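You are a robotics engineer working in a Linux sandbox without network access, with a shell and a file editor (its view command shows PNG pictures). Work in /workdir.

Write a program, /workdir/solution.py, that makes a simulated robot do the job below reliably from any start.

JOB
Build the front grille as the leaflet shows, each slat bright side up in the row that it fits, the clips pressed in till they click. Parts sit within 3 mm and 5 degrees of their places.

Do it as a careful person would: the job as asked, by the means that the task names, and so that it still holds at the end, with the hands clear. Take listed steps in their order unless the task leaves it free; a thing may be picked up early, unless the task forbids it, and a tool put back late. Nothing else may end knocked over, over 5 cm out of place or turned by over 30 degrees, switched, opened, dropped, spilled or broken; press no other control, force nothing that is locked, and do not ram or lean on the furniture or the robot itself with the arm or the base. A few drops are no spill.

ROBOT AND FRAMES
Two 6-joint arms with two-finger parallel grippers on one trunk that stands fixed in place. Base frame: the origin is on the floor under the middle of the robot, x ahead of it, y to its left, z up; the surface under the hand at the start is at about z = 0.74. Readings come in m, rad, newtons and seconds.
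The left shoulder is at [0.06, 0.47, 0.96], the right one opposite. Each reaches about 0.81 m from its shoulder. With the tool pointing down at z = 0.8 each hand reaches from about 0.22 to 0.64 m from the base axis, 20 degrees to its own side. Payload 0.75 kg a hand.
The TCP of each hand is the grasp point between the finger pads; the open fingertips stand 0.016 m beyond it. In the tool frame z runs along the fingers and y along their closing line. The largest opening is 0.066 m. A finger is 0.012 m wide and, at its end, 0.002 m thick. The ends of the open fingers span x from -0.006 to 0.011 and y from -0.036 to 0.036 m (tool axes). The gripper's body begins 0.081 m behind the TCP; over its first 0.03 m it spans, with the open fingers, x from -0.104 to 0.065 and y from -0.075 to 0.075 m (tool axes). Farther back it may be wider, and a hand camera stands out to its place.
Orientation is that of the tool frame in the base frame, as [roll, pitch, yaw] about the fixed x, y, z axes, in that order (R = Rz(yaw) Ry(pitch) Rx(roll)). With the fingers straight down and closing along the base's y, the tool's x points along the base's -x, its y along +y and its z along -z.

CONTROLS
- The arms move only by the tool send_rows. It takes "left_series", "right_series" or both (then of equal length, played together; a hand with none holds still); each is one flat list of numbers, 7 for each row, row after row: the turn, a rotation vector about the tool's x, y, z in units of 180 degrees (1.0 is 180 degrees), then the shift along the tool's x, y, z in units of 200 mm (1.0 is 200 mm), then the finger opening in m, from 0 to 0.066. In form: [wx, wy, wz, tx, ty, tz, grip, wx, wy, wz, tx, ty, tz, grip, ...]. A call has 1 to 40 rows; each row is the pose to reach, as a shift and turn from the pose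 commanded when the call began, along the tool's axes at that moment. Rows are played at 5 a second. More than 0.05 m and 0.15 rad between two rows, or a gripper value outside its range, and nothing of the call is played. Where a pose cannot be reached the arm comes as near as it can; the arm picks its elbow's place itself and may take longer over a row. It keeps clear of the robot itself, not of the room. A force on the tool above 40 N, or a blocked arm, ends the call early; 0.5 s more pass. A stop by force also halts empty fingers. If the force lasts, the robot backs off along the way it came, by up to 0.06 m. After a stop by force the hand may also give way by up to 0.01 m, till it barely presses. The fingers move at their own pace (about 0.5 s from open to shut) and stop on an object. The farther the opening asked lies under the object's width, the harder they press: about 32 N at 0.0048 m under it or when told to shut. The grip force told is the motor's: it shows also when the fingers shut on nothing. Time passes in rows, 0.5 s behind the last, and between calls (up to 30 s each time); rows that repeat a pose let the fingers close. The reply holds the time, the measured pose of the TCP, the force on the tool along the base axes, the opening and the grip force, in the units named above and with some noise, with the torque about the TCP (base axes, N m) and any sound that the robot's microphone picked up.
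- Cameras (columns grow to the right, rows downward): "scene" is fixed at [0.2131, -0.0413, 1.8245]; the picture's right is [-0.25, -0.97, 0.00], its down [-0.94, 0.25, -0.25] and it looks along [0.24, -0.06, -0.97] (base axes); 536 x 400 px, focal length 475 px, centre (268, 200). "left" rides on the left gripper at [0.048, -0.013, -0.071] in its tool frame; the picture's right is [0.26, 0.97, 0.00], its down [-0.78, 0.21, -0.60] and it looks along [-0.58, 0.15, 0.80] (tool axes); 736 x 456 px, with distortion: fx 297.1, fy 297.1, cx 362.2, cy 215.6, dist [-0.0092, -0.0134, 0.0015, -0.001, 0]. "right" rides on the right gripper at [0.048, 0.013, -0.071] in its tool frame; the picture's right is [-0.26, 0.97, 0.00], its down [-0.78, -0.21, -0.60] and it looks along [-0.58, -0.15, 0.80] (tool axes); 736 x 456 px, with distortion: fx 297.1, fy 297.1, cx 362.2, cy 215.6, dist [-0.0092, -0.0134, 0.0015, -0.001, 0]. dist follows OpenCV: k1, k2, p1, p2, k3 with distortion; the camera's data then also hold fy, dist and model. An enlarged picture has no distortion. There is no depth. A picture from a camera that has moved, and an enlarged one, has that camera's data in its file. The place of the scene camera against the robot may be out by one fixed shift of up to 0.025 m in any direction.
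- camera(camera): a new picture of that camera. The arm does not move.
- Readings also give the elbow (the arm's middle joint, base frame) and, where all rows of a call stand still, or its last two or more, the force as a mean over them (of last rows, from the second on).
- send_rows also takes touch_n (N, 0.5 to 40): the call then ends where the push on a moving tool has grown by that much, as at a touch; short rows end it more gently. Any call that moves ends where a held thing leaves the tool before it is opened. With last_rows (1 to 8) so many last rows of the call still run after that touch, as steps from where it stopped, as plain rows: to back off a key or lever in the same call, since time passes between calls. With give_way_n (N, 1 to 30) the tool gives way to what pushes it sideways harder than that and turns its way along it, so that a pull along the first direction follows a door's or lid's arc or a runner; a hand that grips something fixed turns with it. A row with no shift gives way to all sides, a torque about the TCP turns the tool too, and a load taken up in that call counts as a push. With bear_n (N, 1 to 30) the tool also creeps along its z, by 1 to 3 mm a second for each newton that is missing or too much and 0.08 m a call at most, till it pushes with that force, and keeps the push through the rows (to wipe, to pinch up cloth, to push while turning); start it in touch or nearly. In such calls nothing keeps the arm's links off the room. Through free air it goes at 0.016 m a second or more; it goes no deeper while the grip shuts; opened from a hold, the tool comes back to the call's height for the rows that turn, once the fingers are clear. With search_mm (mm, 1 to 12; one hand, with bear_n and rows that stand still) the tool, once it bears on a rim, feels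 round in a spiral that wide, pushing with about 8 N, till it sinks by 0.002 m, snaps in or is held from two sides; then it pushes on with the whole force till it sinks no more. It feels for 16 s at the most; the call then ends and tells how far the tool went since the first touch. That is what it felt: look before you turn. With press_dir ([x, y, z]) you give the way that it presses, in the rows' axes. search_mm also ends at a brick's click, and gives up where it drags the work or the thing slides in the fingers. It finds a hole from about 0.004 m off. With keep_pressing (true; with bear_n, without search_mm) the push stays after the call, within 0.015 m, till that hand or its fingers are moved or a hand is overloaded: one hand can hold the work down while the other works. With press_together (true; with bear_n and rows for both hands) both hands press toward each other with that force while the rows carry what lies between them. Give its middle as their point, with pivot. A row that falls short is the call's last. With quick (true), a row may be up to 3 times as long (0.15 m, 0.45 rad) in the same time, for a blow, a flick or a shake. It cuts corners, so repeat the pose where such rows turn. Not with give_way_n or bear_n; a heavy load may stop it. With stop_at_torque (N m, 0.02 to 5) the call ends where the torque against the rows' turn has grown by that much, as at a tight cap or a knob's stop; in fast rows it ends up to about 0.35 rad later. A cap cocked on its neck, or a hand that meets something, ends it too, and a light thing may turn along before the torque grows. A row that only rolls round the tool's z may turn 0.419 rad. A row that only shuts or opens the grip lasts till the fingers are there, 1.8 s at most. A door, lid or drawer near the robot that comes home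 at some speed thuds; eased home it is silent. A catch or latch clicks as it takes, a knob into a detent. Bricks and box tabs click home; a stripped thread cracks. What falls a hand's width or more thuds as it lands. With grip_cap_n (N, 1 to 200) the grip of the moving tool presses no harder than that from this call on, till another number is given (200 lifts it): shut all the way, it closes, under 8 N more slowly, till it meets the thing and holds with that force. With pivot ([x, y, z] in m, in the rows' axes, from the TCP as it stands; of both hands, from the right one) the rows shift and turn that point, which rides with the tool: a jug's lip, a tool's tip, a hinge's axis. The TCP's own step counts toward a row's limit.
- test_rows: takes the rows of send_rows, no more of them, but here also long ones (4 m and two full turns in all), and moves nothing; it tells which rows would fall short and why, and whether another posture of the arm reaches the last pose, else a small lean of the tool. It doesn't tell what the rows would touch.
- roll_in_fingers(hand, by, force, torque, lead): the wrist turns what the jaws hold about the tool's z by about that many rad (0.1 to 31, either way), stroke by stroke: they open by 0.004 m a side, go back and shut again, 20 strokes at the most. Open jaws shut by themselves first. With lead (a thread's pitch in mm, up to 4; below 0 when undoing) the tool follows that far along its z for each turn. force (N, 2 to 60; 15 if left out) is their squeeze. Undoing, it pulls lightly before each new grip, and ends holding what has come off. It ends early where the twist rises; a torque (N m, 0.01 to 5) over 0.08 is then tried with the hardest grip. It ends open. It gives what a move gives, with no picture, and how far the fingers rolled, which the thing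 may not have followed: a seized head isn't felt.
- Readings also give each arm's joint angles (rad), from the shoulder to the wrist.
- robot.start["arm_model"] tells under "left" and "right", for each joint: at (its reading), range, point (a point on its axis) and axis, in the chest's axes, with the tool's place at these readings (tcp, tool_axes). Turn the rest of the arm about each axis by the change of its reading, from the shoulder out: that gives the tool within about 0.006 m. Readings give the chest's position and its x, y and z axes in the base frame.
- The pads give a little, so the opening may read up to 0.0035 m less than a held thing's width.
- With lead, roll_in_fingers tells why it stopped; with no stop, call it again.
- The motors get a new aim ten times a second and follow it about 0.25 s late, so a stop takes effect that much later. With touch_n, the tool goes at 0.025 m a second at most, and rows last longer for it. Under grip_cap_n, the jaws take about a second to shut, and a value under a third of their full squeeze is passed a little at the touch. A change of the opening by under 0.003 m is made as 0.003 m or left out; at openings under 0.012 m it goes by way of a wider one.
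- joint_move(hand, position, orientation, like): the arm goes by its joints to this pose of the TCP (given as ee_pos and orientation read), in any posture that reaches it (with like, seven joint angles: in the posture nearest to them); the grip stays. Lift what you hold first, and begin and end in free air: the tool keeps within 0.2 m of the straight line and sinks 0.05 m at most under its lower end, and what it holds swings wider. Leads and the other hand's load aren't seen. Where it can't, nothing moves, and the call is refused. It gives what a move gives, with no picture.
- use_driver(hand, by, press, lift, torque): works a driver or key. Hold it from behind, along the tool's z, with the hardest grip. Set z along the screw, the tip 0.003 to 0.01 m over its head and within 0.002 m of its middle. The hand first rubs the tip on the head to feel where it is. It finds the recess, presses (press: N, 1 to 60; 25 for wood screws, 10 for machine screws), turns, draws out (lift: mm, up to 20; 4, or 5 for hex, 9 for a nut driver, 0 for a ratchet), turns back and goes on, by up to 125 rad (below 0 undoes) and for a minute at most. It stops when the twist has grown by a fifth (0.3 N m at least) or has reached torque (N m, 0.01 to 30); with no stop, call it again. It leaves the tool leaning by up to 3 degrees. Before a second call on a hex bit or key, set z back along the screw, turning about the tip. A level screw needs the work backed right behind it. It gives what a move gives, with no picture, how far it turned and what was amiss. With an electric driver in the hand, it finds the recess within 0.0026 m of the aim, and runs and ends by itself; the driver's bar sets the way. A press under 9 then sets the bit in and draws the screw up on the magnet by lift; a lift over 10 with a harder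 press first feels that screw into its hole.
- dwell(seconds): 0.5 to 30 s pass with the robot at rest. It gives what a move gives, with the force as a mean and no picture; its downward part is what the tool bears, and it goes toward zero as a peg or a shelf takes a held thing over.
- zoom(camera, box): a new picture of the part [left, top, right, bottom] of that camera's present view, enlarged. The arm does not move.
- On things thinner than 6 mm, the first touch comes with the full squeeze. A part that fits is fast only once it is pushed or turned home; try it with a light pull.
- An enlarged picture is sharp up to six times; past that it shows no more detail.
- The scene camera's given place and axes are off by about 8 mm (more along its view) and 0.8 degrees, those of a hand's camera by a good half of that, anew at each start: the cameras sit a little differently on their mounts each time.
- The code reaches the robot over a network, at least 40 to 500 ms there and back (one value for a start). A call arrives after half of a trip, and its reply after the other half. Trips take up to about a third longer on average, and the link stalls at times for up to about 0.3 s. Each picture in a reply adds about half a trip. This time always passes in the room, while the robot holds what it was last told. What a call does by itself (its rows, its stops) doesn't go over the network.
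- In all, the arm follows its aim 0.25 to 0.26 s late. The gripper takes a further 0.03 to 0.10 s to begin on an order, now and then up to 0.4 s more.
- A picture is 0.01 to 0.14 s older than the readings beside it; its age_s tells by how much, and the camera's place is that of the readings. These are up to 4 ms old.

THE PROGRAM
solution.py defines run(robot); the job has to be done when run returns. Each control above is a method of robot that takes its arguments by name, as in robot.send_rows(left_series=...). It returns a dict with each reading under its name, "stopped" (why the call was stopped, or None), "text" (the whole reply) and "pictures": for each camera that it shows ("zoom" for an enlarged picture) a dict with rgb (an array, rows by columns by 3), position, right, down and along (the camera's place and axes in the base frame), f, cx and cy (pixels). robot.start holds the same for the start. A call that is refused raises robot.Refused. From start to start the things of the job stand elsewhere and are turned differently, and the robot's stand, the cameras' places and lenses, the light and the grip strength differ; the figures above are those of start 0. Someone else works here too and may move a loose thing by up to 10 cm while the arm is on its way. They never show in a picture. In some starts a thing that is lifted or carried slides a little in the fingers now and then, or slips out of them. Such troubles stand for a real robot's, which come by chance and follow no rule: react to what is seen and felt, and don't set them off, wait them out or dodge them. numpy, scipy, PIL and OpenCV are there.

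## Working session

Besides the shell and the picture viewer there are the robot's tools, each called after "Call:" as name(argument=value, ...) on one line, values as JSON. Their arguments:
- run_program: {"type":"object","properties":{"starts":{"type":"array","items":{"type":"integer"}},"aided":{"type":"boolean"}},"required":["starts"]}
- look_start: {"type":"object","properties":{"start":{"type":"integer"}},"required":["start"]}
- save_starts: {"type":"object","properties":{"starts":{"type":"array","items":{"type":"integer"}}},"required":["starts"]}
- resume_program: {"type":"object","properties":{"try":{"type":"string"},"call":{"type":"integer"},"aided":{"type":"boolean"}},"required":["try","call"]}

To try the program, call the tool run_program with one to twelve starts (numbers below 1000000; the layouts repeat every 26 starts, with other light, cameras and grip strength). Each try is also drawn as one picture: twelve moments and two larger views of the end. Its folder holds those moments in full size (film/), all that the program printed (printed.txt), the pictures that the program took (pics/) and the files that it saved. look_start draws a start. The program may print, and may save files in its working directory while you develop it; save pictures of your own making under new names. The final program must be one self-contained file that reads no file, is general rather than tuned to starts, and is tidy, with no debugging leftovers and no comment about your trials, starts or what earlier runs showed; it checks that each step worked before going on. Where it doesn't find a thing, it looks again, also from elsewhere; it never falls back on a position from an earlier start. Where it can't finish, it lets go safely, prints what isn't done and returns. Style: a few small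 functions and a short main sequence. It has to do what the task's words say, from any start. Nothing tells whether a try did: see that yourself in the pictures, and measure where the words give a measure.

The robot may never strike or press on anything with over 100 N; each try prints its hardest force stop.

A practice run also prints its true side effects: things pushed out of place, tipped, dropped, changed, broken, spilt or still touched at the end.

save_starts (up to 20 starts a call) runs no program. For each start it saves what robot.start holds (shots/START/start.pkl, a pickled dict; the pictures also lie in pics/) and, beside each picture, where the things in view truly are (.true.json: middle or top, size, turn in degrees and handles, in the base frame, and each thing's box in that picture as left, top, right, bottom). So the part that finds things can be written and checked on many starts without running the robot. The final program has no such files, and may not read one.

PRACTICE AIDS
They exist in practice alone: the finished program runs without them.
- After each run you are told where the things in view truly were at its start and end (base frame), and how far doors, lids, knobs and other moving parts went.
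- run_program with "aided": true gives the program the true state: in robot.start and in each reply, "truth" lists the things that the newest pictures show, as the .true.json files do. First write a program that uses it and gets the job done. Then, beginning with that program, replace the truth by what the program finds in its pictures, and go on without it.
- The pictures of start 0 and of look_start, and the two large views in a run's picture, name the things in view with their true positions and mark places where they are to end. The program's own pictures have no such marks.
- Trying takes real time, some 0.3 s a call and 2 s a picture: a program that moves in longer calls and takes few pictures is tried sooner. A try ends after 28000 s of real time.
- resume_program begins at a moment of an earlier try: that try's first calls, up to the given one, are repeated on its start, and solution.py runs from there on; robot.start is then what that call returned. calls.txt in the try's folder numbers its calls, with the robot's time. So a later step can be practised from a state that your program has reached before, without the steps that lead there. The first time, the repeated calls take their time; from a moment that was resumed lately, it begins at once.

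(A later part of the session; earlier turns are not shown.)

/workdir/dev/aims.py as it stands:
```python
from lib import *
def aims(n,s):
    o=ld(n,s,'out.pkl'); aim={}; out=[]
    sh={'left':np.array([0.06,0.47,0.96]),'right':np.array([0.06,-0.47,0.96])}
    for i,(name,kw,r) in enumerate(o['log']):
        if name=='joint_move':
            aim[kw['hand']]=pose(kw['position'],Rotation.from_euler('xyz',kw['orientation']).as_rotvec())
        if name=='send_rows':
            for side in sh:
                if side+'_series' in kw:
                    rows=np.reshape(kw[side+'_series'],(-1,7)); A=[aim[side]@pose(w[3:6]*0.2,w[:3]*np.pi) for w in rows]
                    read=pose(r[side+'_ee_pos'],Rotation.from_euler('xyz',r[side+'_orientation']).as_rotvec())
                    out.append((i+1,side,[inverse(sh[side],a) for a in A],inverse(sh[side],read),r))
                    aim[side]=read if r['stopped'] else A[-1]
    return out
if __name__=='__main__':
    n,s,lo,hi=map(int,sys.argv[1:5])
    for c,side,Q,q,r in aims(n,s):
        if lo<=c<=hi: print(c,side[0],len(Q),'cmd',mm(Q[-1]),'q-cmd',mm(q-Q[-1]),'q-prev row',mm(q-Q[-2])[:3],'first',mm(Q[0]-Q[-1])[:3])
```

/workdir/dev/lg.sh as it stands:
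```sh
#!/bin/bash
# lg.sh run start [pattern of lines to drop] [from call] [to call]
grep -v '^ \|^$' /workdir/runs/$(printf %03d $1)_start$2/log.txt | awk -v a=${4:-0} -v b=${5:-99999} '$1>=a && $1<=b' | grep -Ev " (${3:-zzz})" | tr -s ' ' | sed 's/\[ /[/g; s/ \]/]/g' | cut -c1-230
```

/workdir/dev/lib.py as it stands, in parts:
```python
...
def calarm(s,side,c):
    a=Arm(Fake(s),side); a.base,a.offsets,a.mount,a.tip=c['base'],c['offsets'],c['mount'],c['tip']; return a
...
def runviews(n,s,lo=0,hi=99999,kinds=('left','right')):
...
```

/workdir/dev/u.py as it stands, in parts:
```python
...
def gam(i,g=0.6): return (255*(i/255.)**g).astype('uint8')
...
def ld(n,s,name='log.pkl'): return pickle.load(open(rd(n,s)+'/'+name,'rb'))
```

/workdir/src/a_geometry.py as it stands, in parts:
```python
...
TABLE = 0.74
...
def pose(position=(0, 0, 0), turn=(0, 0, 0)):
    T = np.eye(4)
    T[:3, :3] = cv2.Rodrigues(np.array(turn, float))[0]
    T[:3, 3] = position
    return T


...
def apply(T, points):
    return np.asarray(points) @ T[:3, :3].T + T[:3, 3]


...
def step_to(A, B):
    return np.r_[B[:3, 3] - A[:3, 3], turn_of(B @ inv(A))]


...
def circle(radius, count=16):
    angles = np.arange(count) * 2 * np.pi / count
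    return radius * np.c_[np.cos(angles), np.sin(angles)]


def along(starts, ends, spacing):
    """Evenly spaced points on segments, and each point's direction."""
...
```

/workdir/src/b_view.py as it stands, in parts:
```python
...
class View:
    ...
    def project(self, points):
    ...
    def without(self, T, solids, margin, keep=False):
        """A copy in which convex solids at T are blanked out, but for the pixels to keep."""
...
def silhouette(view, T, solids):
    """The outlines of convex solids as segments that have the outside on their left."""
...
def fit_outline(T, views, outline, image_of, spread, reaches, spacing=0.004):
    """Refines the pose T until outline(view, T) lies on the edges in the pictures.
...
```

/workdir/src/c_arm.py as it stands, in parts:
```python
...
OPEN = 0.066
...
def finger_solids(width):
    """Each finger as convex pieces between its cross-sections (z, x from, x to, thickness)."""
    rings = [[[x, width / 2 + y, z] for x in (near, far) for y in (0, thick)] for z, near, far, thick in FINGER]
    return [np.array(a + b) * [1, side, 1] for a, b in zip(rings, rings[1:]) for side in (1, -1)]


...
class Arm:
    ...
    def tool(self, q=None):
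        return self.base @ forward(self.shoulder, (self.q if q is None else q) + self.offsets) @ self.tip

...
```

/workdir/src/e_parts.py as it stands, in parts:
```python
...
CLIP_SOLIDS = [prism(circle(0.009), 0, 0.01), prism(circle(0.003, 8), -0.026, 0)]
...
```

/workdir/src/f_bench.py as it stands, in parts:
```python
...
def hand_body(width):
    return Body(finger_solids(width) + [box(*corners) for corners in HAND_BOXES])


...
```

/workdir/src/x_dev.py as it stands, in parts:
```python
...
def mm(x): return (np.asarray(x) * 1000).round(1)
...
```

Call:
run_program(starts=[26,27,30,32,34,36,37,38,39,40,41,42], aided=true)

```text
start 26: the program ran to its end; ended at 187 s after 108 calls; force stops 0; side effects: none; picture: runs/031_start26/film.png
truly, at the start (base frame, m): grille frame middle [0.389, -0.149, 0.755], turned 94.0 degrees; shortest grille slat middle [0.495, 0.14, 0.76], turned 6.0 degrees; short grille slat middle [0.482, 0.259, 0.76], turned 6.0 degrees; medium grille slat middle [0.5, 0.1, 0.76], turned 6.0 degrees; long grille slat middle [0.491, 0.18, 0.76], turned 6.0 degrees; longest grille slat middle [0.486, 0.22, 0.76], turned 6.0 degrees; grille surround middle [0.455, -0.505, 0.747], turned -176.0 degrees; push clip middle [0.567, 0.02, 0.747], turned -119.0 degrees; push clip middle [0.57, -0.123, 0.766], turned -90.0 degrees; push clip middle [0.57, -0.195, 0.752], turned 171.0 degrees; push clip middle [0.646, -0.17, 0.747], turned -7.0 degrees; clip stand middle [0.57, -0.15, 0.757], turned -90.0 degrees; slat rest middle [0.491, 0.18, 0.746], turned 6.0 degrees; leaflet middle [0.824, -0.105, 0.873], turned -84.0 degrees
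truly, at the end (base frame, m): grille frame middle [0.389, -0.149, 0.755], turned 94.0 degrees; shortest grille slat middle [0.495, 0.14, 0.76], turned 6.0 degrees; short grille slat middle [0.482, 0.259, 0.76], turned 6.0 degrees; medium grille slat middle [0.5, 0.1, 0.76], turned 6.0 degrees; long grille slat middle [0.491, 0.18, 0.76], turned 6.0 degrees; longest grille slat middle [0.486, 0.22, 0.76], turned 6.0 degrees; grille surround middle [0.455, -0.505, 0.747], turned -176.0 degrees; push clip middle [0.567, 0.02, 0.747], turned -119.0 degrees; push clip middle [0.57, -0.123, 0.766], turned -90.0 degrees; push clip middle [0.57, -0.195, 0.752], turned 171.0 degrees; push clip middle [0.646, -0.17, 0.747], turned -7.0 degrees; clip stand middle [0.57, -0.15, 0.757], turned -90.0 degrees

start 27: the program ran to its end; ended at 193 s after 110 calls; force stops 0; side effects: none; picture: runs/031_start27/film.png
truly, at the start (base frame, m): grille frame middle [0.411, -0.13, 0.755], turned -92.0 degrees; shortest grille slat middle [0.44, 0.135, 0.76], turned 0.0 degrees; short grille slat middle [0.456, 0.309, 0.748], turned -174.0 degrees; medium grille slat middle [0.44, 0.095, 0.76], turned 0.0 degrees; long grille slat middle [0.44, 0.175, 0.76], turned 0.0 degrees; longest grille slat middle [0.44, 0.215, 0.76], turned 0.0 degrees; grille surround middle [0.466, -0.547, 0.747], turned -94.0 degrees; push clip middle [0.565, 0.005, 0.766], turned -89.0 degrees; push clip middle [0.569, -0.068, 0.752], turned 176.0 degrees; push clip middle [0.566, -0.105, 0.766], turned -89.0 degrees; push clip middle [0.637, -0.249, 0.747], turned 51.0 degrees; slat rest middle [0.44, 0.175, 0.746], turned 0.0 degrees; clip stand middle [0.566, -0.077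, 0.757], turned -89.0 degrees
truly, at the end (base frame, m): grille frame middle [0.411, -0.13, 0.755], turned -92.0 degrees; shortest grille slat middle [0.44, 0.135, 0.76], turned 0.0 degrees; short grille slat middle [0.456, 0.309, 0.748], turned -174.0 degrees; medium grille slat middle [0.44, 0.095, 0.76], turned 0.0 degrees; long grille slat middle [0.44, 0.175, 0.76], turned 0.0 degrees; longest grille slat middle [0.44, 0.215, 0.76], turned 0.0 degrees; grille surround middle [0.466, -0.547, 0.747], turned -94.0 degrees; push clip middle [0.565, 0.005, 0.766], turned -89.0 degrees; push clip middle [0.569, -0.068, 0.752], turned 176.0 degrees; push clip middle [0.566, -0.105, 0.766], turned -89.0 degrees; push clip middle [0.637, -0.249, 0.747], turned 51.0 degrees; clip stand middle [0.566, -0.077, 0.757], turned -89.0 degrees; leaflet middle [0.796, -0.131, 0.873], turned -92.0 degrees; slat rest middle [0.44, 0.175, 0.746], turned 0.0 degrees

start 30: the program ran to its end; ended at 195 s after 110 calls; force stops 0; side effects: none; picture: runs/031_start30/film.png
truly, at the start (base frame, m): grille frame middle [0.392, -0.134, 0.755], turned -89.0 degrees; shortest grille slat middle [0.443, 0.145, 0.76], turned -4.0 degrees; short grille slat middle [0.527, 0.285, 0.748], turned 160.0 degrees; medium grille slat middle [0.44, 0.105, 0.76], turned -4.0 degrees; long grille slat middle [0.446, 0.185, 0.76], turned -4.0 degrees; longest grille slat middle [0.449, 0.225, 0.76], turned -4.0 degrees; grille surround middle [0.517, -0.565, 0.747], turned -147.0 degrees; push clip middle [0.622, 0.029, 0.747], turned 145.0 degrees; push clip middle [0.583, -0.112, 0.752], turned 171.0 degrees; push clip middle [0.569, -0.145, 0.766], turned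 -108.0 degrees; push clip middle [0.592, -0.261, 0.747], turned 133.0 degrees; slat rest middle [0.446, 0.185, 0.746], turned -4.0 degrees; clip stand middle [0.577, -0.119, 0.757], turned -108.0 degrees
truly, at the end (base frame, m): grille frame middle [0.392, -0.134, 0.755], turned -89.0 degrees; shortest grille slat middle [0.443, 0.145, 0.76], turned -4.0 degrees; short grille slat middle [0.527, 0.285, 0.748], turned 160.0 degrees; medium grille slat middle [0.44, 0.105, 0.76], turned -4.0 degrees; long grille slat middle [0.446, 0.185, 0.76], turned -4.0 degrees; longest grille slat middle [0.449, 0.225, 0.76], turned -4.0 degrees; grille surround middle [0.517, -0.565, 0.747], turned -147.0 degrees; push clip middle [0.622, 0.029, 0.747], turned 145.0 degrees; push clip middle [0.583, -0.112, 0.752], turned 171.0 degrees; push clip middle [0.569, -0.145, 0.766], turned -108.0 degrees; push clip middle [0.592, -0.261, 0.747], turned 133.0 degrees; clip stand middle [0.577, -0.119, 0.757], turned -108.0 degrees; leaflet middle [0.783, -0.084, 0.873], turned -100.0 degrees

start 32: the program ran to its end; ended at 219 s after 111 calls; force stops 0; side effects: none; picture: runs/031_start32/film.png
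truly, at the start (base frame, m): grille frame middle [0.446, -0.086, 0.755], turned -85.0 degrees; shortest grille slat middle [0.414, 0.229, 0.76], turned -4.0 degrees; short grille slat middle [0.422, 0.349, 0.76], turned -4.0 degrees; medium grille slat middle [0.411, 0.189, 0.76], turned -4.0 degrees; long grille slat middle [0.417, 0.269, 0.76], turned -4.0 degrees; longest grille slat middle [0.42, 0.309, 0.76], turned -4.0 degrees; grille surround middle [0.485, -0.438, 0.747], turned 178.0 degrees; push clip middle [0.604, 0.002, 0.749], turned -23.0 degrees; push clip middle [0.62, -0.073, 0.766], turned -90.0 degrees; push clip middle [0.585, -0.238, 0.747], turned 178.0 degrees; push clip middle [0.623, -0.264, 0.747], turned 164.0 degrees; slat rest middle [0.417, 0.269, 0.746], turned -4.0 degrees; clip stand middle [0.62, -0.1, 0.757], turned -90.0 degrees
truly, at the end (base frame, m): grille frame middle [0.446, -0.086, 0.755], turned -85.0 degrees; shortest grille slat middle [0.414, 0.229, 0.76], turned -4.0 degrees; short grille slat middle [0.422, 0.349, 0.76], turned -4.0 degrees; medium grille slat middle [0.411, 0.189, 0.76], turned -4.0 degrees; long grille slat middle [0.417, 0.269, 0.76], turned -4.0 degrees; longest grille slat middle [0.42, 0.309, 0.76], turned -4.0 degrees; grille surround middle [0.485, -0.438, 0.747], turned 178.0 degrees; push clip middle [0.604, 0.002, 0.749], turned -23.0 degrees; push clip middle [0.62, -0.073, 0.766], turned -90.0 degrees; push clip middle [0.585, -0.238, 0.747], turned 178.0 degrees; push clip middle [0.623, -0.264, 0.747], turned 164.0 degrees; clip stand middle [0.62, -0.1, 0.757], turned -90.0 degrees; leaflet middle [0.82, -0.026, 0.873], turned -108.0 degrees

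start 34: the program ran to its end; ended at 244 s after 110 calls; force stops 0; side effects: none; picture: runs/031_start34/film.png
truly, at the start (base frame, m): grille frame middle [0.417, -0.087, 0.755], turned -84.0 degrees; shortest grille slat middle [0.522, 0.175, 0.76], turned 178.0 degrees; short grille slat middle [0.47, 0.396, 0.748], turned -27.0 degrees; medium grille slat middle [0.441, 0.151, 0.76], turned -1.0 degrees; long grille slat middle [0.442, 0.231, 0.76], turned -1.0 degrees; longest grille slat middle [0.442, 0.271, 0.76], turned -1.0 degrees; grille surround middle [0.648, -0.423, 0.747], turned 0.0 degrees; push clip middle [0.576, 0.012, 0.747], turned -93.0 degrees; push clip middle [0.636, -0.114, 0.752], turned -70.0 degrees; push clip middle [0.637, -0.136, 0.752], turned -18.0 degrees; push clip middle [0.625, -0.21, 0.752], turned 63.0 degrees; slat rest middle [0.442, 0.231, 0.746], turned -1.0 degrees
truly, at the end (base frame, m): grille frame middle [0.417, -0.087, 0.755], turned -84.0 degrees; shortest grille slat middle [0.522, 0.175, 0.76], turned 178.0 degrees; short grille slat middle [0.47, 0.396, 0.748], turned -27.0 degrees; medium grille slat middle [0.441, 0.151, 0.76], turned -1.0 degrees; long grille slat middle [0.442, 0.231, 0.76], turned -1.0 degrees; longest grille slat middle [0.442, 0.271, 0.76], turned -1.0 degrees; grille surround middle [0.648, -0.423, 0.747], turned 0.0 degrees; push clip middle [0.576, 0.012, 0.747], turned -93.0 degrees; push clip middle [0.636, -0.114, 0.752], turned -70.0 degrees; push clip middle [0.637, -0.136, 0.752], turned -18.0 degrees; push clip middle [0.625, -0.21, 0.752], turned 63.0 degrees; clip stand middle [0.644, -0.122, 0.757], turned -92.0 degrees; slat rest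 middle [0.442, 0.231, 0.746], turned -1.0 degrees; leaflet middle [0.816, -0.047, 0.873], turned -87.0 degrees

start 36: the program ran to its end; ended at 196 s after 100 calls; force stops 0; side effects: none; picture: runs/031_start36/film.png
truly, at the start (base frame, m): grille frame middle [0.385, 0.045, 0.755], turned -81.0 degrees; shortest grille slat middle [0.477, 0.347, 0.76], turned -6.0 degrees; short grille slat middle [0.43, 0.524, 0.748], turned 2.0 degrees; medium grille slat middle [0.473, 0.308, 0.76], turned -6.0 degrees; long grille slat middle [0.481, 0.387, 0.76], turned -6.0 degrees; longest grille slat middle [0.485, 0.427, 0.76], turned -6.0 degrees; grille surround middle [0.476, -0.414, 0.747], turned 11.0 degrees; push clip middle [0.599, 0.155, 0.747], turned 83.0 degrees; push clip middle [0.603, 0.054, 0.752], turned -177.0 degrees; push clip middle [0.613, -0.018, 0.766], turned -86.0 degrees; push clip middle [0.617, -0.073, 0.766], turned -86.0 degrees; slat rest middle [0.481, 0.387, 0.746], turned -6.0 degrees
truly, at the end (base frame, m): grille frame middle [0.385, 0.045, 0.755], turned -81.0 degrees; shortest grille slat middle [0.477, 0.347, 0.76], turned -6.0 degrees; short grille slat middle [0.43, 0.524, 0.748], turned 2.0 degrees; medium grille slat middle [0.473, 0.308, 0.76], turned -6.0 degrees; long grille slat middle [0.481, 0.387, 0.76], turned -6.0 degrees; longest grille slat middle [0.485, 0.427, 0.76], turned -6.0 degrees; grille surround middle [0.476, -0.414, 0.747], turned 11.0 degrees; push clip middle [0.599, 0.155, 0.747], turned 83.0 degrees; push clip middle [0.603, 0.054, 0.752], turned -177.0 degrees; push clip middle [0.613, -0.018, 0.766], turned -86.0 degrees; push clip middle [0.617,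 -0.073, 0.766], turned -86.0 degrees; clip stand middle [0.611, 0.009, 0.757], turned -86.0 degrees; leaflet middle [0.799, 0.078, 0.873], turned -77.0 degrees; slat rest middle [0.481, 0.387, 0.746], turned -6.0 degrees

start 37: the program ran to its end; ended at 156 s after 99 calls; force stops 0; side effects: none; picture: runs/031_start37/film.png
truly, at the start (base frame, m): grille frame middle [0.405, -0.167, 0.755], turned -95.0 degrees; shortest grille slat middle [0.448, 0.176, 0.76], turned -15.0 degrees; short grille slat middle [0.48, 0.292, 0.76], turned -15.0 degrees; medium grille slat middle [0.438, 0.137, 0.76], turned -15.0 degrees; long grille slat middle [0.459, 0.214, 0.76], turned -15.0 degrees; longest grille slat middle [0.469, 0.253, 0.76], turned -15.0 degrees; grille surround middle [0.554, -0.559, 0.747], turned 6.0 degrees; push clip middle [0.569, -0.054, 0.747], turned -52.0 degrees; push clip middle [0.605, -0.174, 0.752], turned 130.0 degrees; push clip middle [0.604, -0.229, 0.766], turned -77.0 degrees; push clip middle [0.631, -0.259, 0.752], turned 130.0 degrees; slat rest middle [0.459, 0.214, 0.746], turned -15.0 degrees; clip stand middle [0.598, -0.203, 0.757], turned -77.0 degrees
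truly, at the end (base frame, m): grille frame middle [0.405, -0.167, 0.755], turned -95.0 degrees; shortest grille slat middle [0.448, 0.176, 0.76], turned -15.0 degrees; short grille slat middle [0.48, 0.292, 0.76], turned -15.0 degrees; medium grille slat middle [0.438, 0.137, 0.76], turned -15.0 degrees; long grille slat middle [0.459, 0.214, 0.76], turned -15.0 degrees; longest grille slat middle [0.469, 0.253, 0.76], turned -15.0 degrees; grille surround middle [0.554, -0.559, 0.747], turned 6.0 degrees; push clip middle [0.569, -0.054, 0.747], turned -52.0 degrees; push clip middle [0.605, -0.174, 0.752], turned 130.0 degrees; push clip middle [0.604, -0.229, 0.766], turned -77.0 degrees; push clip middle [0.631, -0.259, 0.752], turned 130.0 degrees; clip stand middle [0.598, -0.203, 0.757], turned -77.0 degrees; leaflet middle [0.838, -0.155, 0.873], turned -74.0 degrees

start 38: the program ran to its end; ended at 199 s after 110 calls; force stops 0; side effects: none; picture: runs/031_start38/film.png
truly, at the start (base frame, m): grille frame middle [0.383, -0.077, 0.755], turned -92.0 degrees; shortest grille slat middle [0.511, 0.201, 0.76], turned 7.0 degrees; short grille slat middle [0.442, 0.444, 0.748], turned 179.0 degrees; medium grille slat middle [0.516, 0.161, 0.76], turned 7.0 degrees; long grille slat middle [0.506, 0.24, 0.76], turned 7.0 degrees; longest grille slat middle [0.501, 0.28, 0.76], turned 7.0 degrees; grille surround middle [0.507, -0.501, 0.747], turned -150.0 degrees; push clip middle [0.6, 0.049, 0.747], turned -29.0 degrees; push clip middle [0.577, -0.047, 0.752], turned 54.0 degrees; push clip middle [0.612, -0.109, 0.766], turned -60.0 degrees; push clip middle [0.64, -0.156, 0.766], turned -60.0 degrees; clip stand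 middle [0.599, -0.085, 0.757], turned -60.0 degrees; slat rest middle [0.506, 0.24, 0.746], turned 7.0 degrees
truly, at the end (base frame, m): grille frame middle [0.383, -0.077, 0.755], turned -92.0 degrees; shortest grille slat middle [0.511, 0.201, 0.76], turned 7.0 degrees; short grille slat middle [0.442, 0.444, 0.748], turned 179.0 degrees; medium grille slat middle [0.516, 0.161, 0.76], turned 7.0 degrees; long grille slat middle [0.506, 0.24, 0.76], turned 7.0 degrees; longest grille slat middle [0.501, 0.28, 0.76], turned 7.0 degrees; grille surround middle [0.507, -0.501, 0.747], turned -150.0 degrees; push clip middle [0.6, 0.049, 0.747], turned -29.0 degrees; push clip middle [0.577, -0.047, 0.752], turned 54.0 degrees; push clip middle [0.612, -0.109, 0.766], turned -60.0 degrees; push clip middle [0.64, -0.156, 0.766], turned -60.0 degrees; clip stand middle [0.599, -0.085, 0.757], turned -60.0 degrees; leaflet middle [0.825, -0.008, 0.873], turned -87.0 degrees; slat rest middle [0.506, 0.24, 0.746], turned 7.0 degrees

start 39: the program ran to its end; ended at 199 s after 110 calls; force stops 1, the hardest at 48 N; side effects: none; picture: runs/031_start39/film.png
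truly, at the start (base frame, m): grille frame middle [0.414, 0.022, 0.755], turned 77.0 degrees; shortest grille slat middle [0.49, 0.385, 0.76], turned 0.0 degrees; short grille slat middle [0.49, 0.505, 0.76], turned 0.0 degrees; medium grille slat middle [0.49, 0.345, 0.76], turned 0.0 degrees; long grille slat middle [0.49, 0.425, 0.76], turned 0.0 degrees; longest grille slat middle [0.49, 0.465, 0.76], turned 0.0 degrees; grille surround middle [0.475, -0.321, 0.747], turned -172.0 degrees; push clip middle [0.604, 0.241, 0.747], turned -50.0 degrees; push clip middle [0.62, 0.127, 0.766], turned -90.0 degrees; push clip middle [0.618, 0.057, 0.752], turned 7.0 degrees; push clip middle [0.609, -0.03, 0.747], turned 60.0 degrees; slat rest middle [0.49, 0.425, 0.746], turned 0.0 degrees; clip stand middle [0.62, 0.1, 0.757], turned -90.0 degrees
truly, at the end (base frame, m): grille frame middle [0.416, 0.021, 0.755], turned 77.0 degrees; shortest grille slat middle [0.49, 0.385, 0.76], turned 0.0 degrees; short grille slat middle [0.49, 0.505, 0.76], turned 0.0 degrees; medium grille slat middle [0.49, 0.345, 0.76], turned 0.0 degrees; long grille slat middle [0.49, 0.425, 0.76], turned 0.0 degrees; longest grille slat middle [0.49, 0.465, 0.76], turned 0.0 degrees; grille surround middle [0.475, -0.321, 0.747], turned -172.0 degrees; push clip middle [0.604, 0.241, 0.747], turned -50.0 degrees; push clip middle [0.62, 0.127, 0.766], turned -90.0 degrees; push clip middle [0.618, 0.057, 0.752], turned 7.0 degrees; push clip middle [0.609, -0.03, 0.747], turned 60.0 degrees; slat rest middle [0.49, 0.425, 0.746], turned 0.0 degrees; clip stand middle [0.62, 0.1, 0.757], turned -90.0 degrees

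start 40: the program ran to its end; ended at 199 s after 111 calls; force stops 0; side effects: none; picture: runs/031_start40/film.png
truly, at the start (base frame, m): grille frame middle [0.401, -0.049, 0.755], turned -85.0 degrees; shortest grille slat middle [0.461, 0.256, 0.76], turned 1.0 degrees; short grille slat middle [0.484, 0.445, 0.748], turned -19.0 degrees; medium grille slat middle [0.476, 0.215, 0.76], turned -176.0 degrees; long grille slat middle [0.461, 0.296, 0.76], turned 1.0 degrees; longest grille slat middle [0.536, 0.328, 0.76], turned 179.0 degrees; grille surround middle [0.381, -0.495, 0.747], turned 74.0 degrees; push clip middle [0.592, 0.118, 0.747], turned 68.0 degrees; push clip middle [0.583, -0.041, 0.752], turned -175.0 degrees; push clip middle [0.638, -0.118, 0.752], turned 93.0 degrees; push clip middle [0.646, -0.165, 0.766], turned -66.0 degrees; slat rest middle [0.461, 0.296, 0.746], turned 1.0 degrees; clip stand middle [0.612, -0.09, 0.757], turned -66.0 degrees
truly, at the end (base frame, m): grille frame middle [0.401, -0.049, 0.755], turned -85.0 degrees; shortest grille slat middle [0.461, 0.256, 0.76], turned 1.0 degrees; short grille slat middle [0.484, 0.445, 0.748], turned -19.0 degrees; medium grille slat middle [0.476, 0.215, 0.76], turned -176.0 degrees; long grille slat middle [0.461, 0.296, 0.76], turned 1.0 degrees; longest grille slat middle [0.536, 0.328, 0.76], turned 179.0 degrees; grille surround middle [0.381, -0.495, 0.747], turned 74.0 degrees; push clip middle [0.592, 0.118, 0.747], turned 68.0 degrees; push clip middle [0.583, -0.041, 0.752], turned -175.0 degrees; push clip middle [0.638, -0.118, 0.752], turned 93.0 degrees; push clip middle [0.646, -0.165, 0.766], turned -66.0 degrees; clip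 stand middle [0.612, -0.09, 0.757], turned -66.0 degrees; leaflet middle [0.813, 0.038, 0.873], turned -94.0 degrees

start 41: the program ran to its end; ended at 188 s after 109 calls; force stops 0; side effects: none; picture: runs/031_start41/film.png
truly, at the start (base frame, m): grille frame middle [0.398, 0.036, 0.755], turned -96.0 degrees; shortest grille slat middle [0.504, 0.347, 0.76], turned -8.0 degrees; short grille slat middle [0.555, 0.499, 0.755], turned 7.0 degrees; medium grille slat middle [0.499, 0.307, 0.76], turned -8.0 degrees; long grille slat middle [0.51, 0.387, 0.76], turned -8.0 degrees; longest grille slat middle [0.515, 0.426, 0.76], turned -8.0 degrees; grille surround middle [0.492, -0.413, 0.747], turned -47.0 degrees; push clip middle [0.587, 0.217, 0.747], turned 15.0 degrees; push clip middle [0.589, 0.096, 0.766], turned -95.0 degrees; push clip middle [0.584, 0.041, 0.766], turned -95.0 degrees; push clip middle [0.558, -0.036, 0.749], turned 9.0 degrees; slat rest middle [0.51, 0.387, 0.746], turned -8.0 degrees; clip stand middle [0.587, 0.069, 0.757], turned -95.0 degrees
truly, at the end (base frame, m): grille frame middle [0.398, 0.036, 0.755], turned -96.0 degrees; shortest grille slat middle [0.504, 0.347, 0.76], turned -8.0 degrees; short grille slat middle [0.555, 0.499, 0.755], turned 7.0 degrees; medium grille slat middle [0.499, 0.307, 0.76], turned -8.0 degrees; long grille slat middle [0.51, 0.387, 0.76], turned -8.0 degrees; longest grille slat middle [0.515, 0.426, 0.76], turned -8.0 degrees; grille surround middle [0.492, -0.413, 0.747], turned -47.0 degrees; push clip middle [0.587, 0.217, 0.747], turned 15.0 degrees; push clip middle [0.589, 0.096, 0.766], turned -95.0 degrees; push clip middle [0.584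, 0.041, 0.766], turned -95.0 degrees; push clip middle [0.558, -0.036, 0.749], turned 9.0 degrees; clip stand middle [0.587, 0.069, 0.757], turned -95.0 degrees; leaflet middle [0.814, 0.009, 0.873], turned -89.0 degrees; slat rest middle [0.51, 0.387, 0.746], turned -8.0 degrees

start 42: the program ran to its end; ended at 172 s after 100 calls; force stops 0; side effects: none; picture: runs/031_start42/film.png
truly, at the start (base frame, m): grille frame middle [0.448, -0.169, 0.755], turned -92.0 degrees; shortest grille slat middle [0.437, 0.116, 0.76], turned -2.0 degrees; short grille slat middle [0.481, 0.297, 0.748], turned 7.0 degrees; medium grille slat middle [0.436, 0.076, 0.76], turned -2.0 degrees; long grille slat middle [0.439, 0.156, 0.76], turned -2.0 degrees; longest grille slat middle [0.44, 0.196, 0.76], turned -2.0 degrees; grille surround middle [0.498, -0.497, 0.747], turned 178.0 degrees; push clip middle [0.609, -0.032, 0.747], turned -141.0 degrees; push clip middle [0.633, -0.188, 0.752], turned -177.0 degrees; push clip middle [0.616, -0.265, 0.766], turned -103.0 degrees; push clip middle [0.604, -0.319, 0.766], turned -103.0 degrees; clip stand middle [0.623, -0.238, 0.757], turned -103.0 degrees; slat rest middle [0.439, 0.156, 0.746], turned -2.0 degrees
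truly, at the end (base frame, m): grille frame middle [0.448, -0.169, 0.755], turned -92.0 degrees; shortest grille slat middle [0.437, 0.116, 0.76], turned -2.0 degrees; short grille slat middle [0.481, 0.297, 0.748], turned 7.0 degrees; medium grille slat middle [0.436, 0.076, 0.76], turned -2.0 degrees; long grille slat middle [0.439, 0.156, 0.76], turned -2.0 degrees; longest grille slat middle [0.44, 0.196, 0.76], turned -2.0 degrees; grille surround middle [0.498, -0.497, 0.747], turned 178.0 degrees; push clip middle [0.609, -0.032, 0.747], turned -141.0 degrees; push clip middle [0.616, -0.265, 0.766], turned -103.0 degrees; push clip middle [0.604, -0.319, 0.766], turned -103.0 degrees; clip stand middle [0.623, -0.238, 0.757], turned -103.0 degrees; leaflet middle [0.86, -0.232, 0.873], turned -104.0 degrees
```

```bash
cd /workdir; for s in 26 27 30 32 34 36 37 38 39 40 41 42; do echo == $s; grep -E '^[0-9]+ (clip|cannot|TROUBLE|calibr|fingers)|Error' runs/031_start$s/log.txt | tr -s ' ' | awk '$2!="clip" || $4>0.4' | cut -c1-90 | grep -v 'calibrated\|fingers 0.[6-9]\|fingers 1'; done
```

```text
== 26
81 clip 1.0 0.99 [ 568.2 -152.2 32.9] [-0. -0. 1.]
90 clip 0.99 0.67 [ 636.5 -199.3 8.6] [-0.97 0.11 0.22]
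90 clip 0.81 0.57 [ 575.4 -225.6 13.4] [ 0.95 -0.14 0.29]
99 clip 0.98 0.67 [569.2 -3.4 8.4] [0.48 0.85 0.19]
== 27
81 clip 1.0 0.95 [ 573.7 -100.9 32.5] [-0. -0.04 1. ]
81 clip 0.96 0.68 [584.3 -64.8 13.6] [ 0.97 -0.06 0.22]
91 clip 0.99 0.97 [571.7 9.1 32.8] [-0. 0. 1.]
110 clip 1.0 0.92 [ 573.7 -101.2 32.3] [0. 0.01 1. ]
110 clip 0.89 0.71 [584.4 -64.9 13. ] [ 0.98 -0.06 0.19]
== 30
81 clip 1.0 0.91 [ 587.3 -156.6 32.4] [-0. -0. 1.]
81 clip 0.97 0.63 [ 609.3 -124.5 14.5] [ 0.96 -0.14 0.26]
100 clip 0.98 0.6 [646.3 22.3 8.7] [0.77 0.59 0.22]
110 clip 0.98 0.69 [ 615.8 -279. 8.7] [ 0.67 -0.7 0.23]
== 32
82 clip 1.0 0.91 [607.3 -47.7 31.8] [-0.01 -0. 1. ]
91 clip 0.98 0.7 [ 617.4 -241.3 8.2] [ 0.94 -0.26 0.2 ]
91 clip 0.97 0.62 [ 569.8 -221.2 7.7] [-0.2 -0.96 0.2 ]
101 clip 0.98 0.52 [584.4 29.4 8.2] [-0.92 0.4 -0.02]
111 clip 1.0 0.6 [ 569.9 -220.9 8.1] [-0.19 -0.96 0.21]
== 34
82 clip 0.9 0.69 [ 622.8 -118.2 12.4] [-0.8 0.57 0.19]
82 clip 0.87 0.61 [ 622.5 -147. 13.1] [-0.94 -0.29 0.18]
91 clip 0.97 0.57 [ 618.1 -227.3 13. ] [ 0.13 -0.96 0.24]
100 clip 0.93 0.65 [ 622.4 -118.2 12.8] [-0.8 0.56 0.21]
100 clip 0.93 0.62 [ 622.4 -147.3 13.2] [-0.93 -0.29 0.21]
110 clip 0.94 0.76 [569.3 10.5 8. ] [0.07 0.98 0.17]
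== 36
72 cannot look at [ 0.636 -0.024 0.76 ]
81 clip 1.0 0.7 [631.5 -77.4 32.9] [-0. -0. 1.]
91 clip 0.97 0.69 [610.7 143.1 9. ] [-0.11 -0.97 0.2 ]
100 clip 0.96 0.61 [623.9 50. 13.2] [0.98 0.03 0.2 ]
== 37
81 clip 1.0 0.87 [ 611.4 -235.2 32.2] [-0. -0. 1.]
81 clip 0.83 0.71 [ 639.4 -272.4 13.3] [ 0.09 -0.97 0.22]
81 clip 0.82 0.54 [ 614.2 -186.3 13.8] [ 0.36 -0.93 0.1 ]
90 clip 0.95 0.66 [579.8 -55. 8.1] [0.71 0.68 0.17]
99 clip 1.0 0.84 [ 611.4 -235.3 32.2] [0. 0. 1.]
99 clip 0.94 0.59 [ 639.5 -272. 12.7] [ 0.09 -0.97 0.22]
99 cannot look at [0.206 0.45 0.76 ]
== 38
81 clip 1.0 0.97 [ 651.4 -146.8 32.5] [-0.04 0.03 1. ]
81 clip 1.0 0.92 [623.5 -99.1 32.5] [-0. 0. 1.]
90 clip 0.99 0.96 [ 651.1 -146.5 32.4] [-0. 0. 1.]
100 clip 0.96 0.62 [604.3 60.9 9.1] [-0.87 0.47 0.16]
110 clip 0.89 0.6 [580.5 -40.4 13.4] [-0.92 -0.33 0.22]
== 39
83 clip 0.99 0.82 [605.1 109.9 33.4] [-0. 0. 1.]
92 clip 0.82 0.58 [594.9 39.9 13.9] [-0.97 0.13 0.2 ]
101 clip 0.99 0.65 [584.9 229. 9.3] [-0.63 0.75 0.21]
== 40
82 clip 0.99 0.97 [ 657.8 -171. 32.2] [-0. -0. 1.]
82 clip 0.95 0.63 [ 648.2 -130.7 13.3] [-0.23 -0.93 0.3 ]
101 clip 0.96 0.61 [600.7 105.4 8.6] [-0.35 -0.91 0.2 ]
== 41
81 clip 0.92 0.44 [586.6 78.7 33. ] [0. 0. 1.]
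90 clip 0.99 0.43 [579.3 24. 34.3] [0. 0. 1.]
99 clip 0.97 0.69 [578.6 199.1 8.9] [-0.96 -0.25 0.15]
109 clip 0.95 0.63 [551.1 -59.5 8.5] [ 0.04 -1. 0. ]
== 42
82 clip 1.0 0.96 [ 601.7 -267. 32.5] [-0. 0. 1.]
82 clip 0.98 0.91 [ 589. -320.9 32.4] [0. 0.06 1. ]
91 clip 1.0 0.94 [ 589.1 -320.3 32.8] [-0.04 -0. 1. ]
100 cannot look at [ 0.602 -0.024 0.76 ]
```

```bash
cd /workdir && dev/lg.sh 31 39 | tail -22; dev/lg.sh 31 27 | tail -12;  dev/lg.sh 31 40 | tail -12; dev/lg.sh 31 41 | tail -12; cd dev; python3 aims.py 31 39 100 104
```

```text
6 things 1.0 [-0. 0. 0.] [0.86 0.82 0.25]
24 STOP send_rows stopped in row 9 (left hand): the force on the tool passed its limit at 48 N (the readings are from after the stop); the commanded pose is now the measured one
58 things 1.0 [1.8 -1.1 4.8] [0.86 0.82 0.25]
58 calibrated left 10 [1.7 2.2 3.9 3. 3.3 1. 1.7 0.9 5.7 4.6]
58 calibrated right 11 [1.1 1.1 0.9 0.8 0.7 1.3 0.3 0.7 2.2 0.8 1.3]
63 fingers 1.0 [-0.1 0.3 -0.1 0.6 -1.4 8.3]
68 fingers 0.99 [-1. -0.1 0.6 0.6 -2.3 0.9]
74 things 1.0 [1.8 -1.1 4.7] [0.86 0.8 0.25]
74 spots [[614. 106. 760.]
83 clip 0.99 0.82 [605.1 109.9 33.4] [-0. 0. 1.]
92 clip 0.82 0.58 [594.9 39.9 13.9] [-0.97 0.13 0.2]
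101 clip 0.99 0.65 [584.9 229. 9.3] [-0.63 0.75 0.21]
101 clip 0.68 0.16 [589.8 218.6 8.3] [0.12 -0.94 0.31]
56 calibrated right 11 [1.3 0.4 1.1 0.5 1.1 1.1 0.7 0.7 0.7 0.5 0.9]
61 fingers 1.0 [-0.5 -0.9 0.3 2.1 -0.4 -12.3]
66 fingers 0.98 [0.8 0.4 0.6 2.1 -0.2 -2.3]
72 things 1.0 [-0. 0. -0.2] [0.82 0.54 0.34]
72 spots [[580. -104. 760.]
81 clip 1.0 0.95 [573.7 -100.9 32.5] [-0. -0.04 1.]
81 clip 0.96 0.68 [584.3 -64.8 13.6] [0.97 -0.06 0.22]
81 clip 0.64 0.24 [571.1 -60.8 9.9] [-0.93 0.37 0.05]
91 clip 0.99 0.97 [571.7 9.1 32.8] [-0. 0. 1.]
101 travel right 0.04 0.01 0.0131
110 clip 1.0 0.92 [573.7 -101.2 32.3] [0. 0.01 1.]
110 clip 0.89 0.71 [584.4 -64.9 13.] [0.98 -0.06 0.19]
6 things 1.0 [-0. 0. 0.] [0.88 0.94 0.36]
57 things 1.0 [-0. -0. 0.] [0.88 0.94 0.36]
57 calibrated left 11 [1.8 1.9 1.4 1.4 2.7 2. 0.8 2.3 4.7 1.3 0.8]
57 calibrated right 11 [0.6 0.8 0.3 0.8 0.5 1. 1.9 0.9 1. 1.3 0.3]
62 fingers 1.0 [-0.7 -0.6 0.2 -0.8 -1.6 0.]
67 fingers 1.0 [0.8 0.5 0.4 -1.3 -1.8 -5.7]
73 things 1.0 [-0. -0. -0.] [0.88 0.93 0.36]
73 spots [[666. -176. 760.]
82 clip 0.99 0.97 [657.8 -171. 32.2] [-0. -0. 1.]
82 clip 0.95 0.63 [648.2 -130.7 13.3] [-0.23 -0.93 0.3]
101 clip 0.96 0.61 [600.7 105.4 8.6] [-0.35 -0.91 0.2]
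101 clip 0.62 0.23 [609.1 116.5 5.5] [0.7 0.69 -0.17]
56 things 1.0 [0. 0. 0.] [0.87 0.92 0.5]
56 calibrated left 11 [1.4 5. 24.7 2.3 0.8 2.9 3.2 1.3 4.7 3.3 1.7]
56 calibrated right 11 [1.7 5.4 2.5 1.4 1.8 3.4 1.5 1.5 1.6 1.6 0.9]
61 fingers 0.98 [0.8 -0.6 -0.2 0.8 -1.3 3.4]
66 fingers 0.96 [-0.3 1.1 0.4 -0. 1.6 2.7]
72 things 1.0 [-0. 0. -0.] [0.87 0.92 0.5]
72 spots [[592. 76. 760.]
81 clip 0.92 0.44 [586.6 78.7 33.] [0. 0. 1.]
90 clip 0.99 0.43 [579.3 24. 34.3] [0. 0. 1.]
99 clip 0.97 0.69 [578.6 199.1 8.9] [-0.96 -0.25 0.15]
99 clip 0.66 0.18 [592.7 201.5 6.8] [0.99 -0.02 0.13]
109 clip 0.95 0.63 [551.1 -59.5 8.5] [0.04 -1. 0.]Traceback (most recent call last):
  File "/workdir/dev/aims.py", line 19, in <module>
    if lo<=c<=hi: print(c,side[0],len(Q),'cmd',mm(Q[-1]),'q-cmd',mm(q-Q[-1]),'q-prev row',mm(q-Q[-2])[:3],'first',mm(Q[0]-Q[-1])[:3])
                                                                                               ~^^^^
IndexError: list index out of range
```

```bash
cd /workdir/dev; cat > q3.py <<'E'
from aims import *
for s in (26,27,30,32,34,36,37,38,39,40,41,42):
    o=ld(31,s,'out.pkl'); res=[]
    for c,side,Q,q,r in aims(31,s):
        if c>58: break
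        a=calarm(s,side,o['cal'][side])
        low=[apply(a.tool(x),hand_body(OPEN).points)[:,2].min()-TABLE for x in Q]
        res.append((round(min(low)*1000),c,round(low[-1]*1000)))
    print(s,sorted(res)[:4],mm(o['cal']['left']['offsets']))
E
python3 q3.py
cat > q4.py <<'E'
from lib import *
ims=[]
for n,s,lo,hi in eval(sys.argv[1]):
    V,o=runviews(n,s,lo,hi)
    for v in V:
        i=[k for k,(p,_) in enumerate(o['clips'])]
        p=min((p for p,_ in o['clips']),key=lambda p:norm(v.project(p)-[362,150]))
        u=np.int32(v.project(p)); im=np.pad(gam(v.rgb),((150,150),(150,150),(0,0)))[u[1]+40:u[1]+260,u[0]+40:u[0]+260]
        ims.append(im)
im=np.vstack([np.hstack(ims[k:k+6]+[ims[0]*0]*(6-len(ims[k:k+6]))) for k in range(0,len(ims),6)])
cv2.imwrite('/workdir/tmp/m.png',im[...,::-1])
E
python3 q4.py "[(31,27,92,101),(31,40,83,92),(31,41,73,81),(31,30,82,91),(31,39,102,111),(31,40,102,111)]"
```

```text
26 [(89, 19, 128), (96, 15, 103), (99, 34, 147), (102, 32, 102)] [ 15.8   3.7   1.8 -58.2 -39.9  27.6]
27 [(70, 19, 101), (83, 11, 87), (88, 32, 97), (103, 7, 103)] [ 13.8   1.2   2.6 -34.3   8.8 -12.4]
30 [(63, 17, 103), (67, 40, 93), (92, 25, 154), (98, 30, 98)] [  7.5  -0.1  -4.1 -14.5 -16.4  11.4]
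32 [(71, 40, 113), (88, 11, 88), (95, 19, 113), (105, 23, 125)] [  0.8  -2.4  -7.3  -5.4  10.2 -58.1]
34 [(40, 40, 102), (78, 11, 83), (86, 30, 86), (91, 32, 126)] [ -2.9  -1.2   4.4   9.5  27.  -50.2]
36 [(77, 19, 114), (96, 7, 96), (96, 11, 105), (98, 38, 154)] [  3.1  -1.4 -10.6   2.8   9.9  70.9]
37 [(86, 27, 90), (92, 50, 144), (93, 17, 93), (97, 48, 97)] [  8.7   2.2  -0.4  10.4 -14.1  -7.5]
38 [(81, 42, 135), (99, 7, 99), (103, 25, 106), (106, 40, 106)] [ 13.6  -3.7  -5.2 -30.  -49.2 -34.2]
39 [(19, 26, 122), (40, 17, 74), (82, 18, 87), (93, 40, 93)] [-13.3  -5.6   7.6  43.   15.5 -73.8]
40 [(71, 41, 110), (95, 17, 138), (102, 33, 135), (104, 43, 107)] [  5.1  -4.4   1.1  -1.4 -57.1 -38.2]
41 [(77, 17, 113), (80, 42, 128), (89, 11, 98), (91, 7, 91)] [-39.4   1.1  -2.4  79.1  68.1  20.5]
42 [(76, 19, 117), (88, 28, 93), (89, 47, 138), (94, 9, 102)] [ -3.4  -1.5  -2.    2.1 -19.8 -52.4]
```

View /workdir/tmp/m.png

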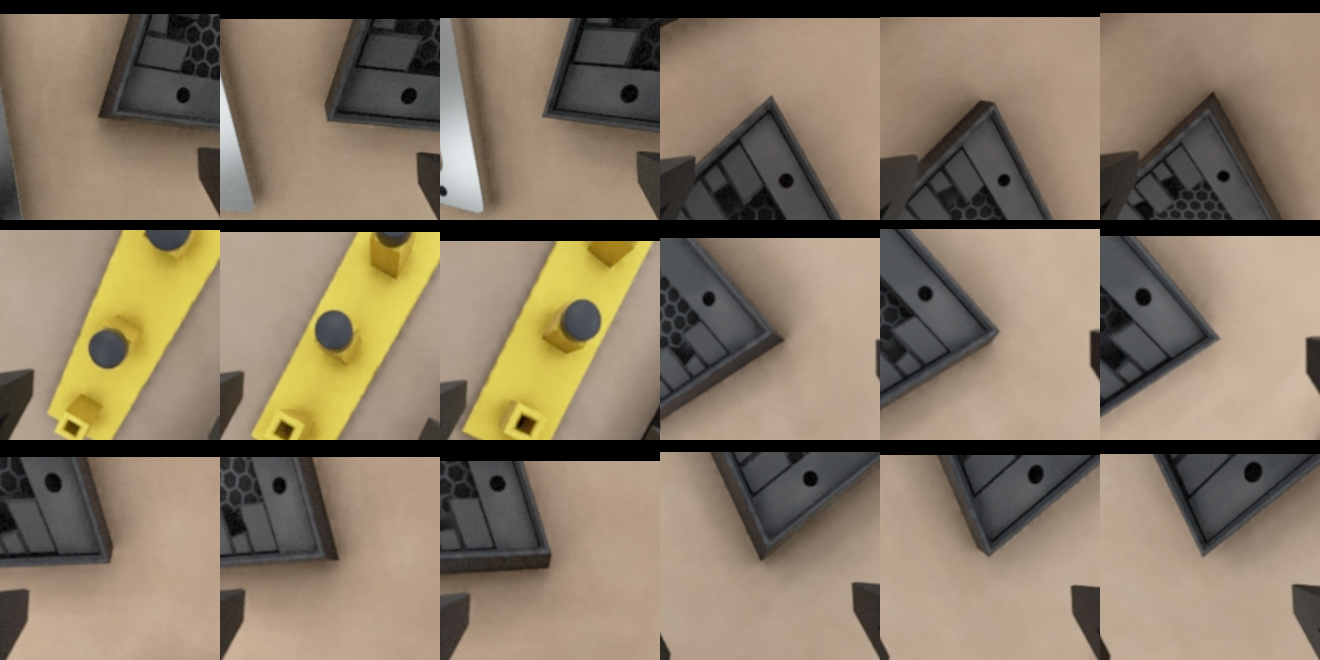

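```bash
cd /workdir/dev; cat > q5.py <<'E'
from lib import *
ims=[]
for n,s,lo,hi,near in eval(sys.argv[1]):
    V,o=runviews(n,s,lo,hi); near=np.array(near)/1000; V=[v.without(v.tool,finger_solids(v.width),5) for v in V]
    T=pose(near+[0,0,TABLE])
    T,share=fit_outline(T,V,lambda view,T: silhouette(view,T,CLIP_SOLIDS[:1]),lambda v:v.rgb[...,0],[0.003,0.003,0.003,0.01,0.01,0],(8,4,3,3),0.0015)
    for v in V:
        S,sh=fit_outline(T,[v],lambda view,T: silhouette(view,T,CLIP_SOLIDS[:1]),lambda v:v.rgb[...,0],[0.003,0.003,0,0,0,0],(8,4,3,3),0.0015)
        print(s,v.side,round(share,2),round(sh,2),mm(S[:3,3]-T[:3,3]),v.q.round(2))
        u=np.int32(v.project(T[:3,3])); im=cv2.resize(gam(np.nan_to_num(v.rgb))[u[1]-27:u[1]+28,u[0]-27:u[0]+28],None,fx=4,fy=4,interpolation=cv2.INTER_CUBIC)
        for w in v.project(apply(T,along(*silhouette(v,T,CLIP_SOLIDS[:1]),0.002)[0])): cv2.circle(im,tuple(np.int32((w-u+27.5)*4).tolist()),1,(0,255,0),-1)
        ims.append(im)
im=np.vstack([np.hstack(ims[k:k+6]+[ims[0]*0]*(6-len(ims[k:k+6]))) for k in range(0,len(ims),6)])
cv2.imwrite('/workdir/tmp/m.png',im[...,::-1])
E
python3 q5.py "[(31,41,73,81,(586.6,78.7,33)),(31,41,82,90,(579.3,24,33)),(31,36,73,81,(631.5,-77.4,33)),(31,39,75,83,(605,110,33))]"; python3 - <<'E'
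from lib import *
for s in (41,39,36,26):
    o=ld(31,s,'out.pkl')
    for side in ('left','right'):
        c=o['cal'][side]; sh=pose([0.06,0.47 if side=='left' else -0.47,0.96])
        print(s,side,mm(c['offsets']),mm(step_to(sh,c['base']@sh)),mm(step_to(o['given'][side],c['tip']@c['mount'])))
E
```

```text
41 left 0.44 0.98 [ 0.4  0.5 -0. ] [-0.65  0.96  0.76  0.04  1.17 -2.43]
41 left 0.44 0.91 [-1.   0.7  0. ] [-0.49  0.7   1.38 -0.49  0.56 -1.97]
41 left 0.44 0.37 [ 0.3 -1.5 -0. ] [-0.37  1.08  0.64 -0.6   1.3  -2.09]
41 left 0.43 0.72 [ 1.   0.7 -0. ] [-0.72  0.92  0.87  0.06  0.96 -2.47]
41 left 0.43 0.74 [-0.2 -0.   0. ] [-0.56  0.73  1.4  -0.66  0.39 -1.78]
41 left 0.43 0.78 [-1.8 -4.8  0. ] [-0.44  1.07  0.7  -0.67  1.14 -1.99]
36 right 0.7 1.0 [0.5 0.8 0. ] [0.39 1.12 0.59 0.63 1.23 1.98]
36 right 0.7 1.0 [-0.4  0.  -0. ] [0.51 0.78 1.35 0.68 0.45 1.73]
36 right 0.7 1.0 [ 0.2 -0.3 -0. ] [ 0.66  1.    0.75 -0.11  1.06  2.49]
39 left 0.82 1.0 [-0.1  0.  -0. ] [-0.54  0.93  0.86 -0.26  0.92 -2.1 ]
39 left 0.82 0.93 [ 0.6 -0.2  0. ] [-0.37  0.78  1.34 -1.12  0.61 -1.25]
39 left 0.82 0.89 [-0.2 -0.2  0. ] [-0.28  1.14  0.6  -0.9   1.22 -1.84]
41 left [-39.4   1.1  -2.4  79.1  68.1  20.5] [16.6 -9.4  0.3  9.2 -0.7 -6. ] [ 6.   3.  -6.2  6.9  0.3  0.8]
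41 right [-41.8  -8.7  -3.5  91.5  19.1  11.9] [-13.6 -12.1  -0.8   8.2   8.6  -6.7] [ 0.6  3.4  1.3 -8.5 -0.4  0.3]
39 left [-13.3  -5.6   7.6  43.   15.5 -73.8] [ -9.7 -19.8   1.    6.4   1.   -2.2] [-2.3  0.1  7.2  0.3 -3.9 -2.6]
39 right [ -0.8   4.  -14.7   3.9  -8.2 -10.6] [-23.3 -17.8  -1.7   1.    1.1  -0.2] [ 1.1  2.1 -2.  -5.7 -6.2 -0.6]
36 left [  3.1  -1.4 -10.6   2.8   9.9  70.9] [10.5 -5.4 -2.4 -1.7  4.8  1.1] [-1.3 -5.3 -2.7  1.8  2.8  3.2]
36 right [ 13.    5.9   3.  -33.9 -47.5 -20.5] [ 7.6 -6.1  0.6 -3.2 -8.4  1.2] [-1.9 -3.1 -4.7 -0.5 -2.2 -0.7]
26 left [ 15.8   3.7   1.8 -58.2 -39.9  27.6] [ -7.7 -25.9   1.7  -0.5  -3.5   2.2] [-5.8  4.   6.5  1.5 -4.4  0.6]
26 right [-0.4 -9.5 11.1  1.4  3.1 59.5] [  0.1 -29.8   0.6   0.6   4.1  -0.2] [-4.2 -6.5  6.9 -1.   1.1  1.6]
```

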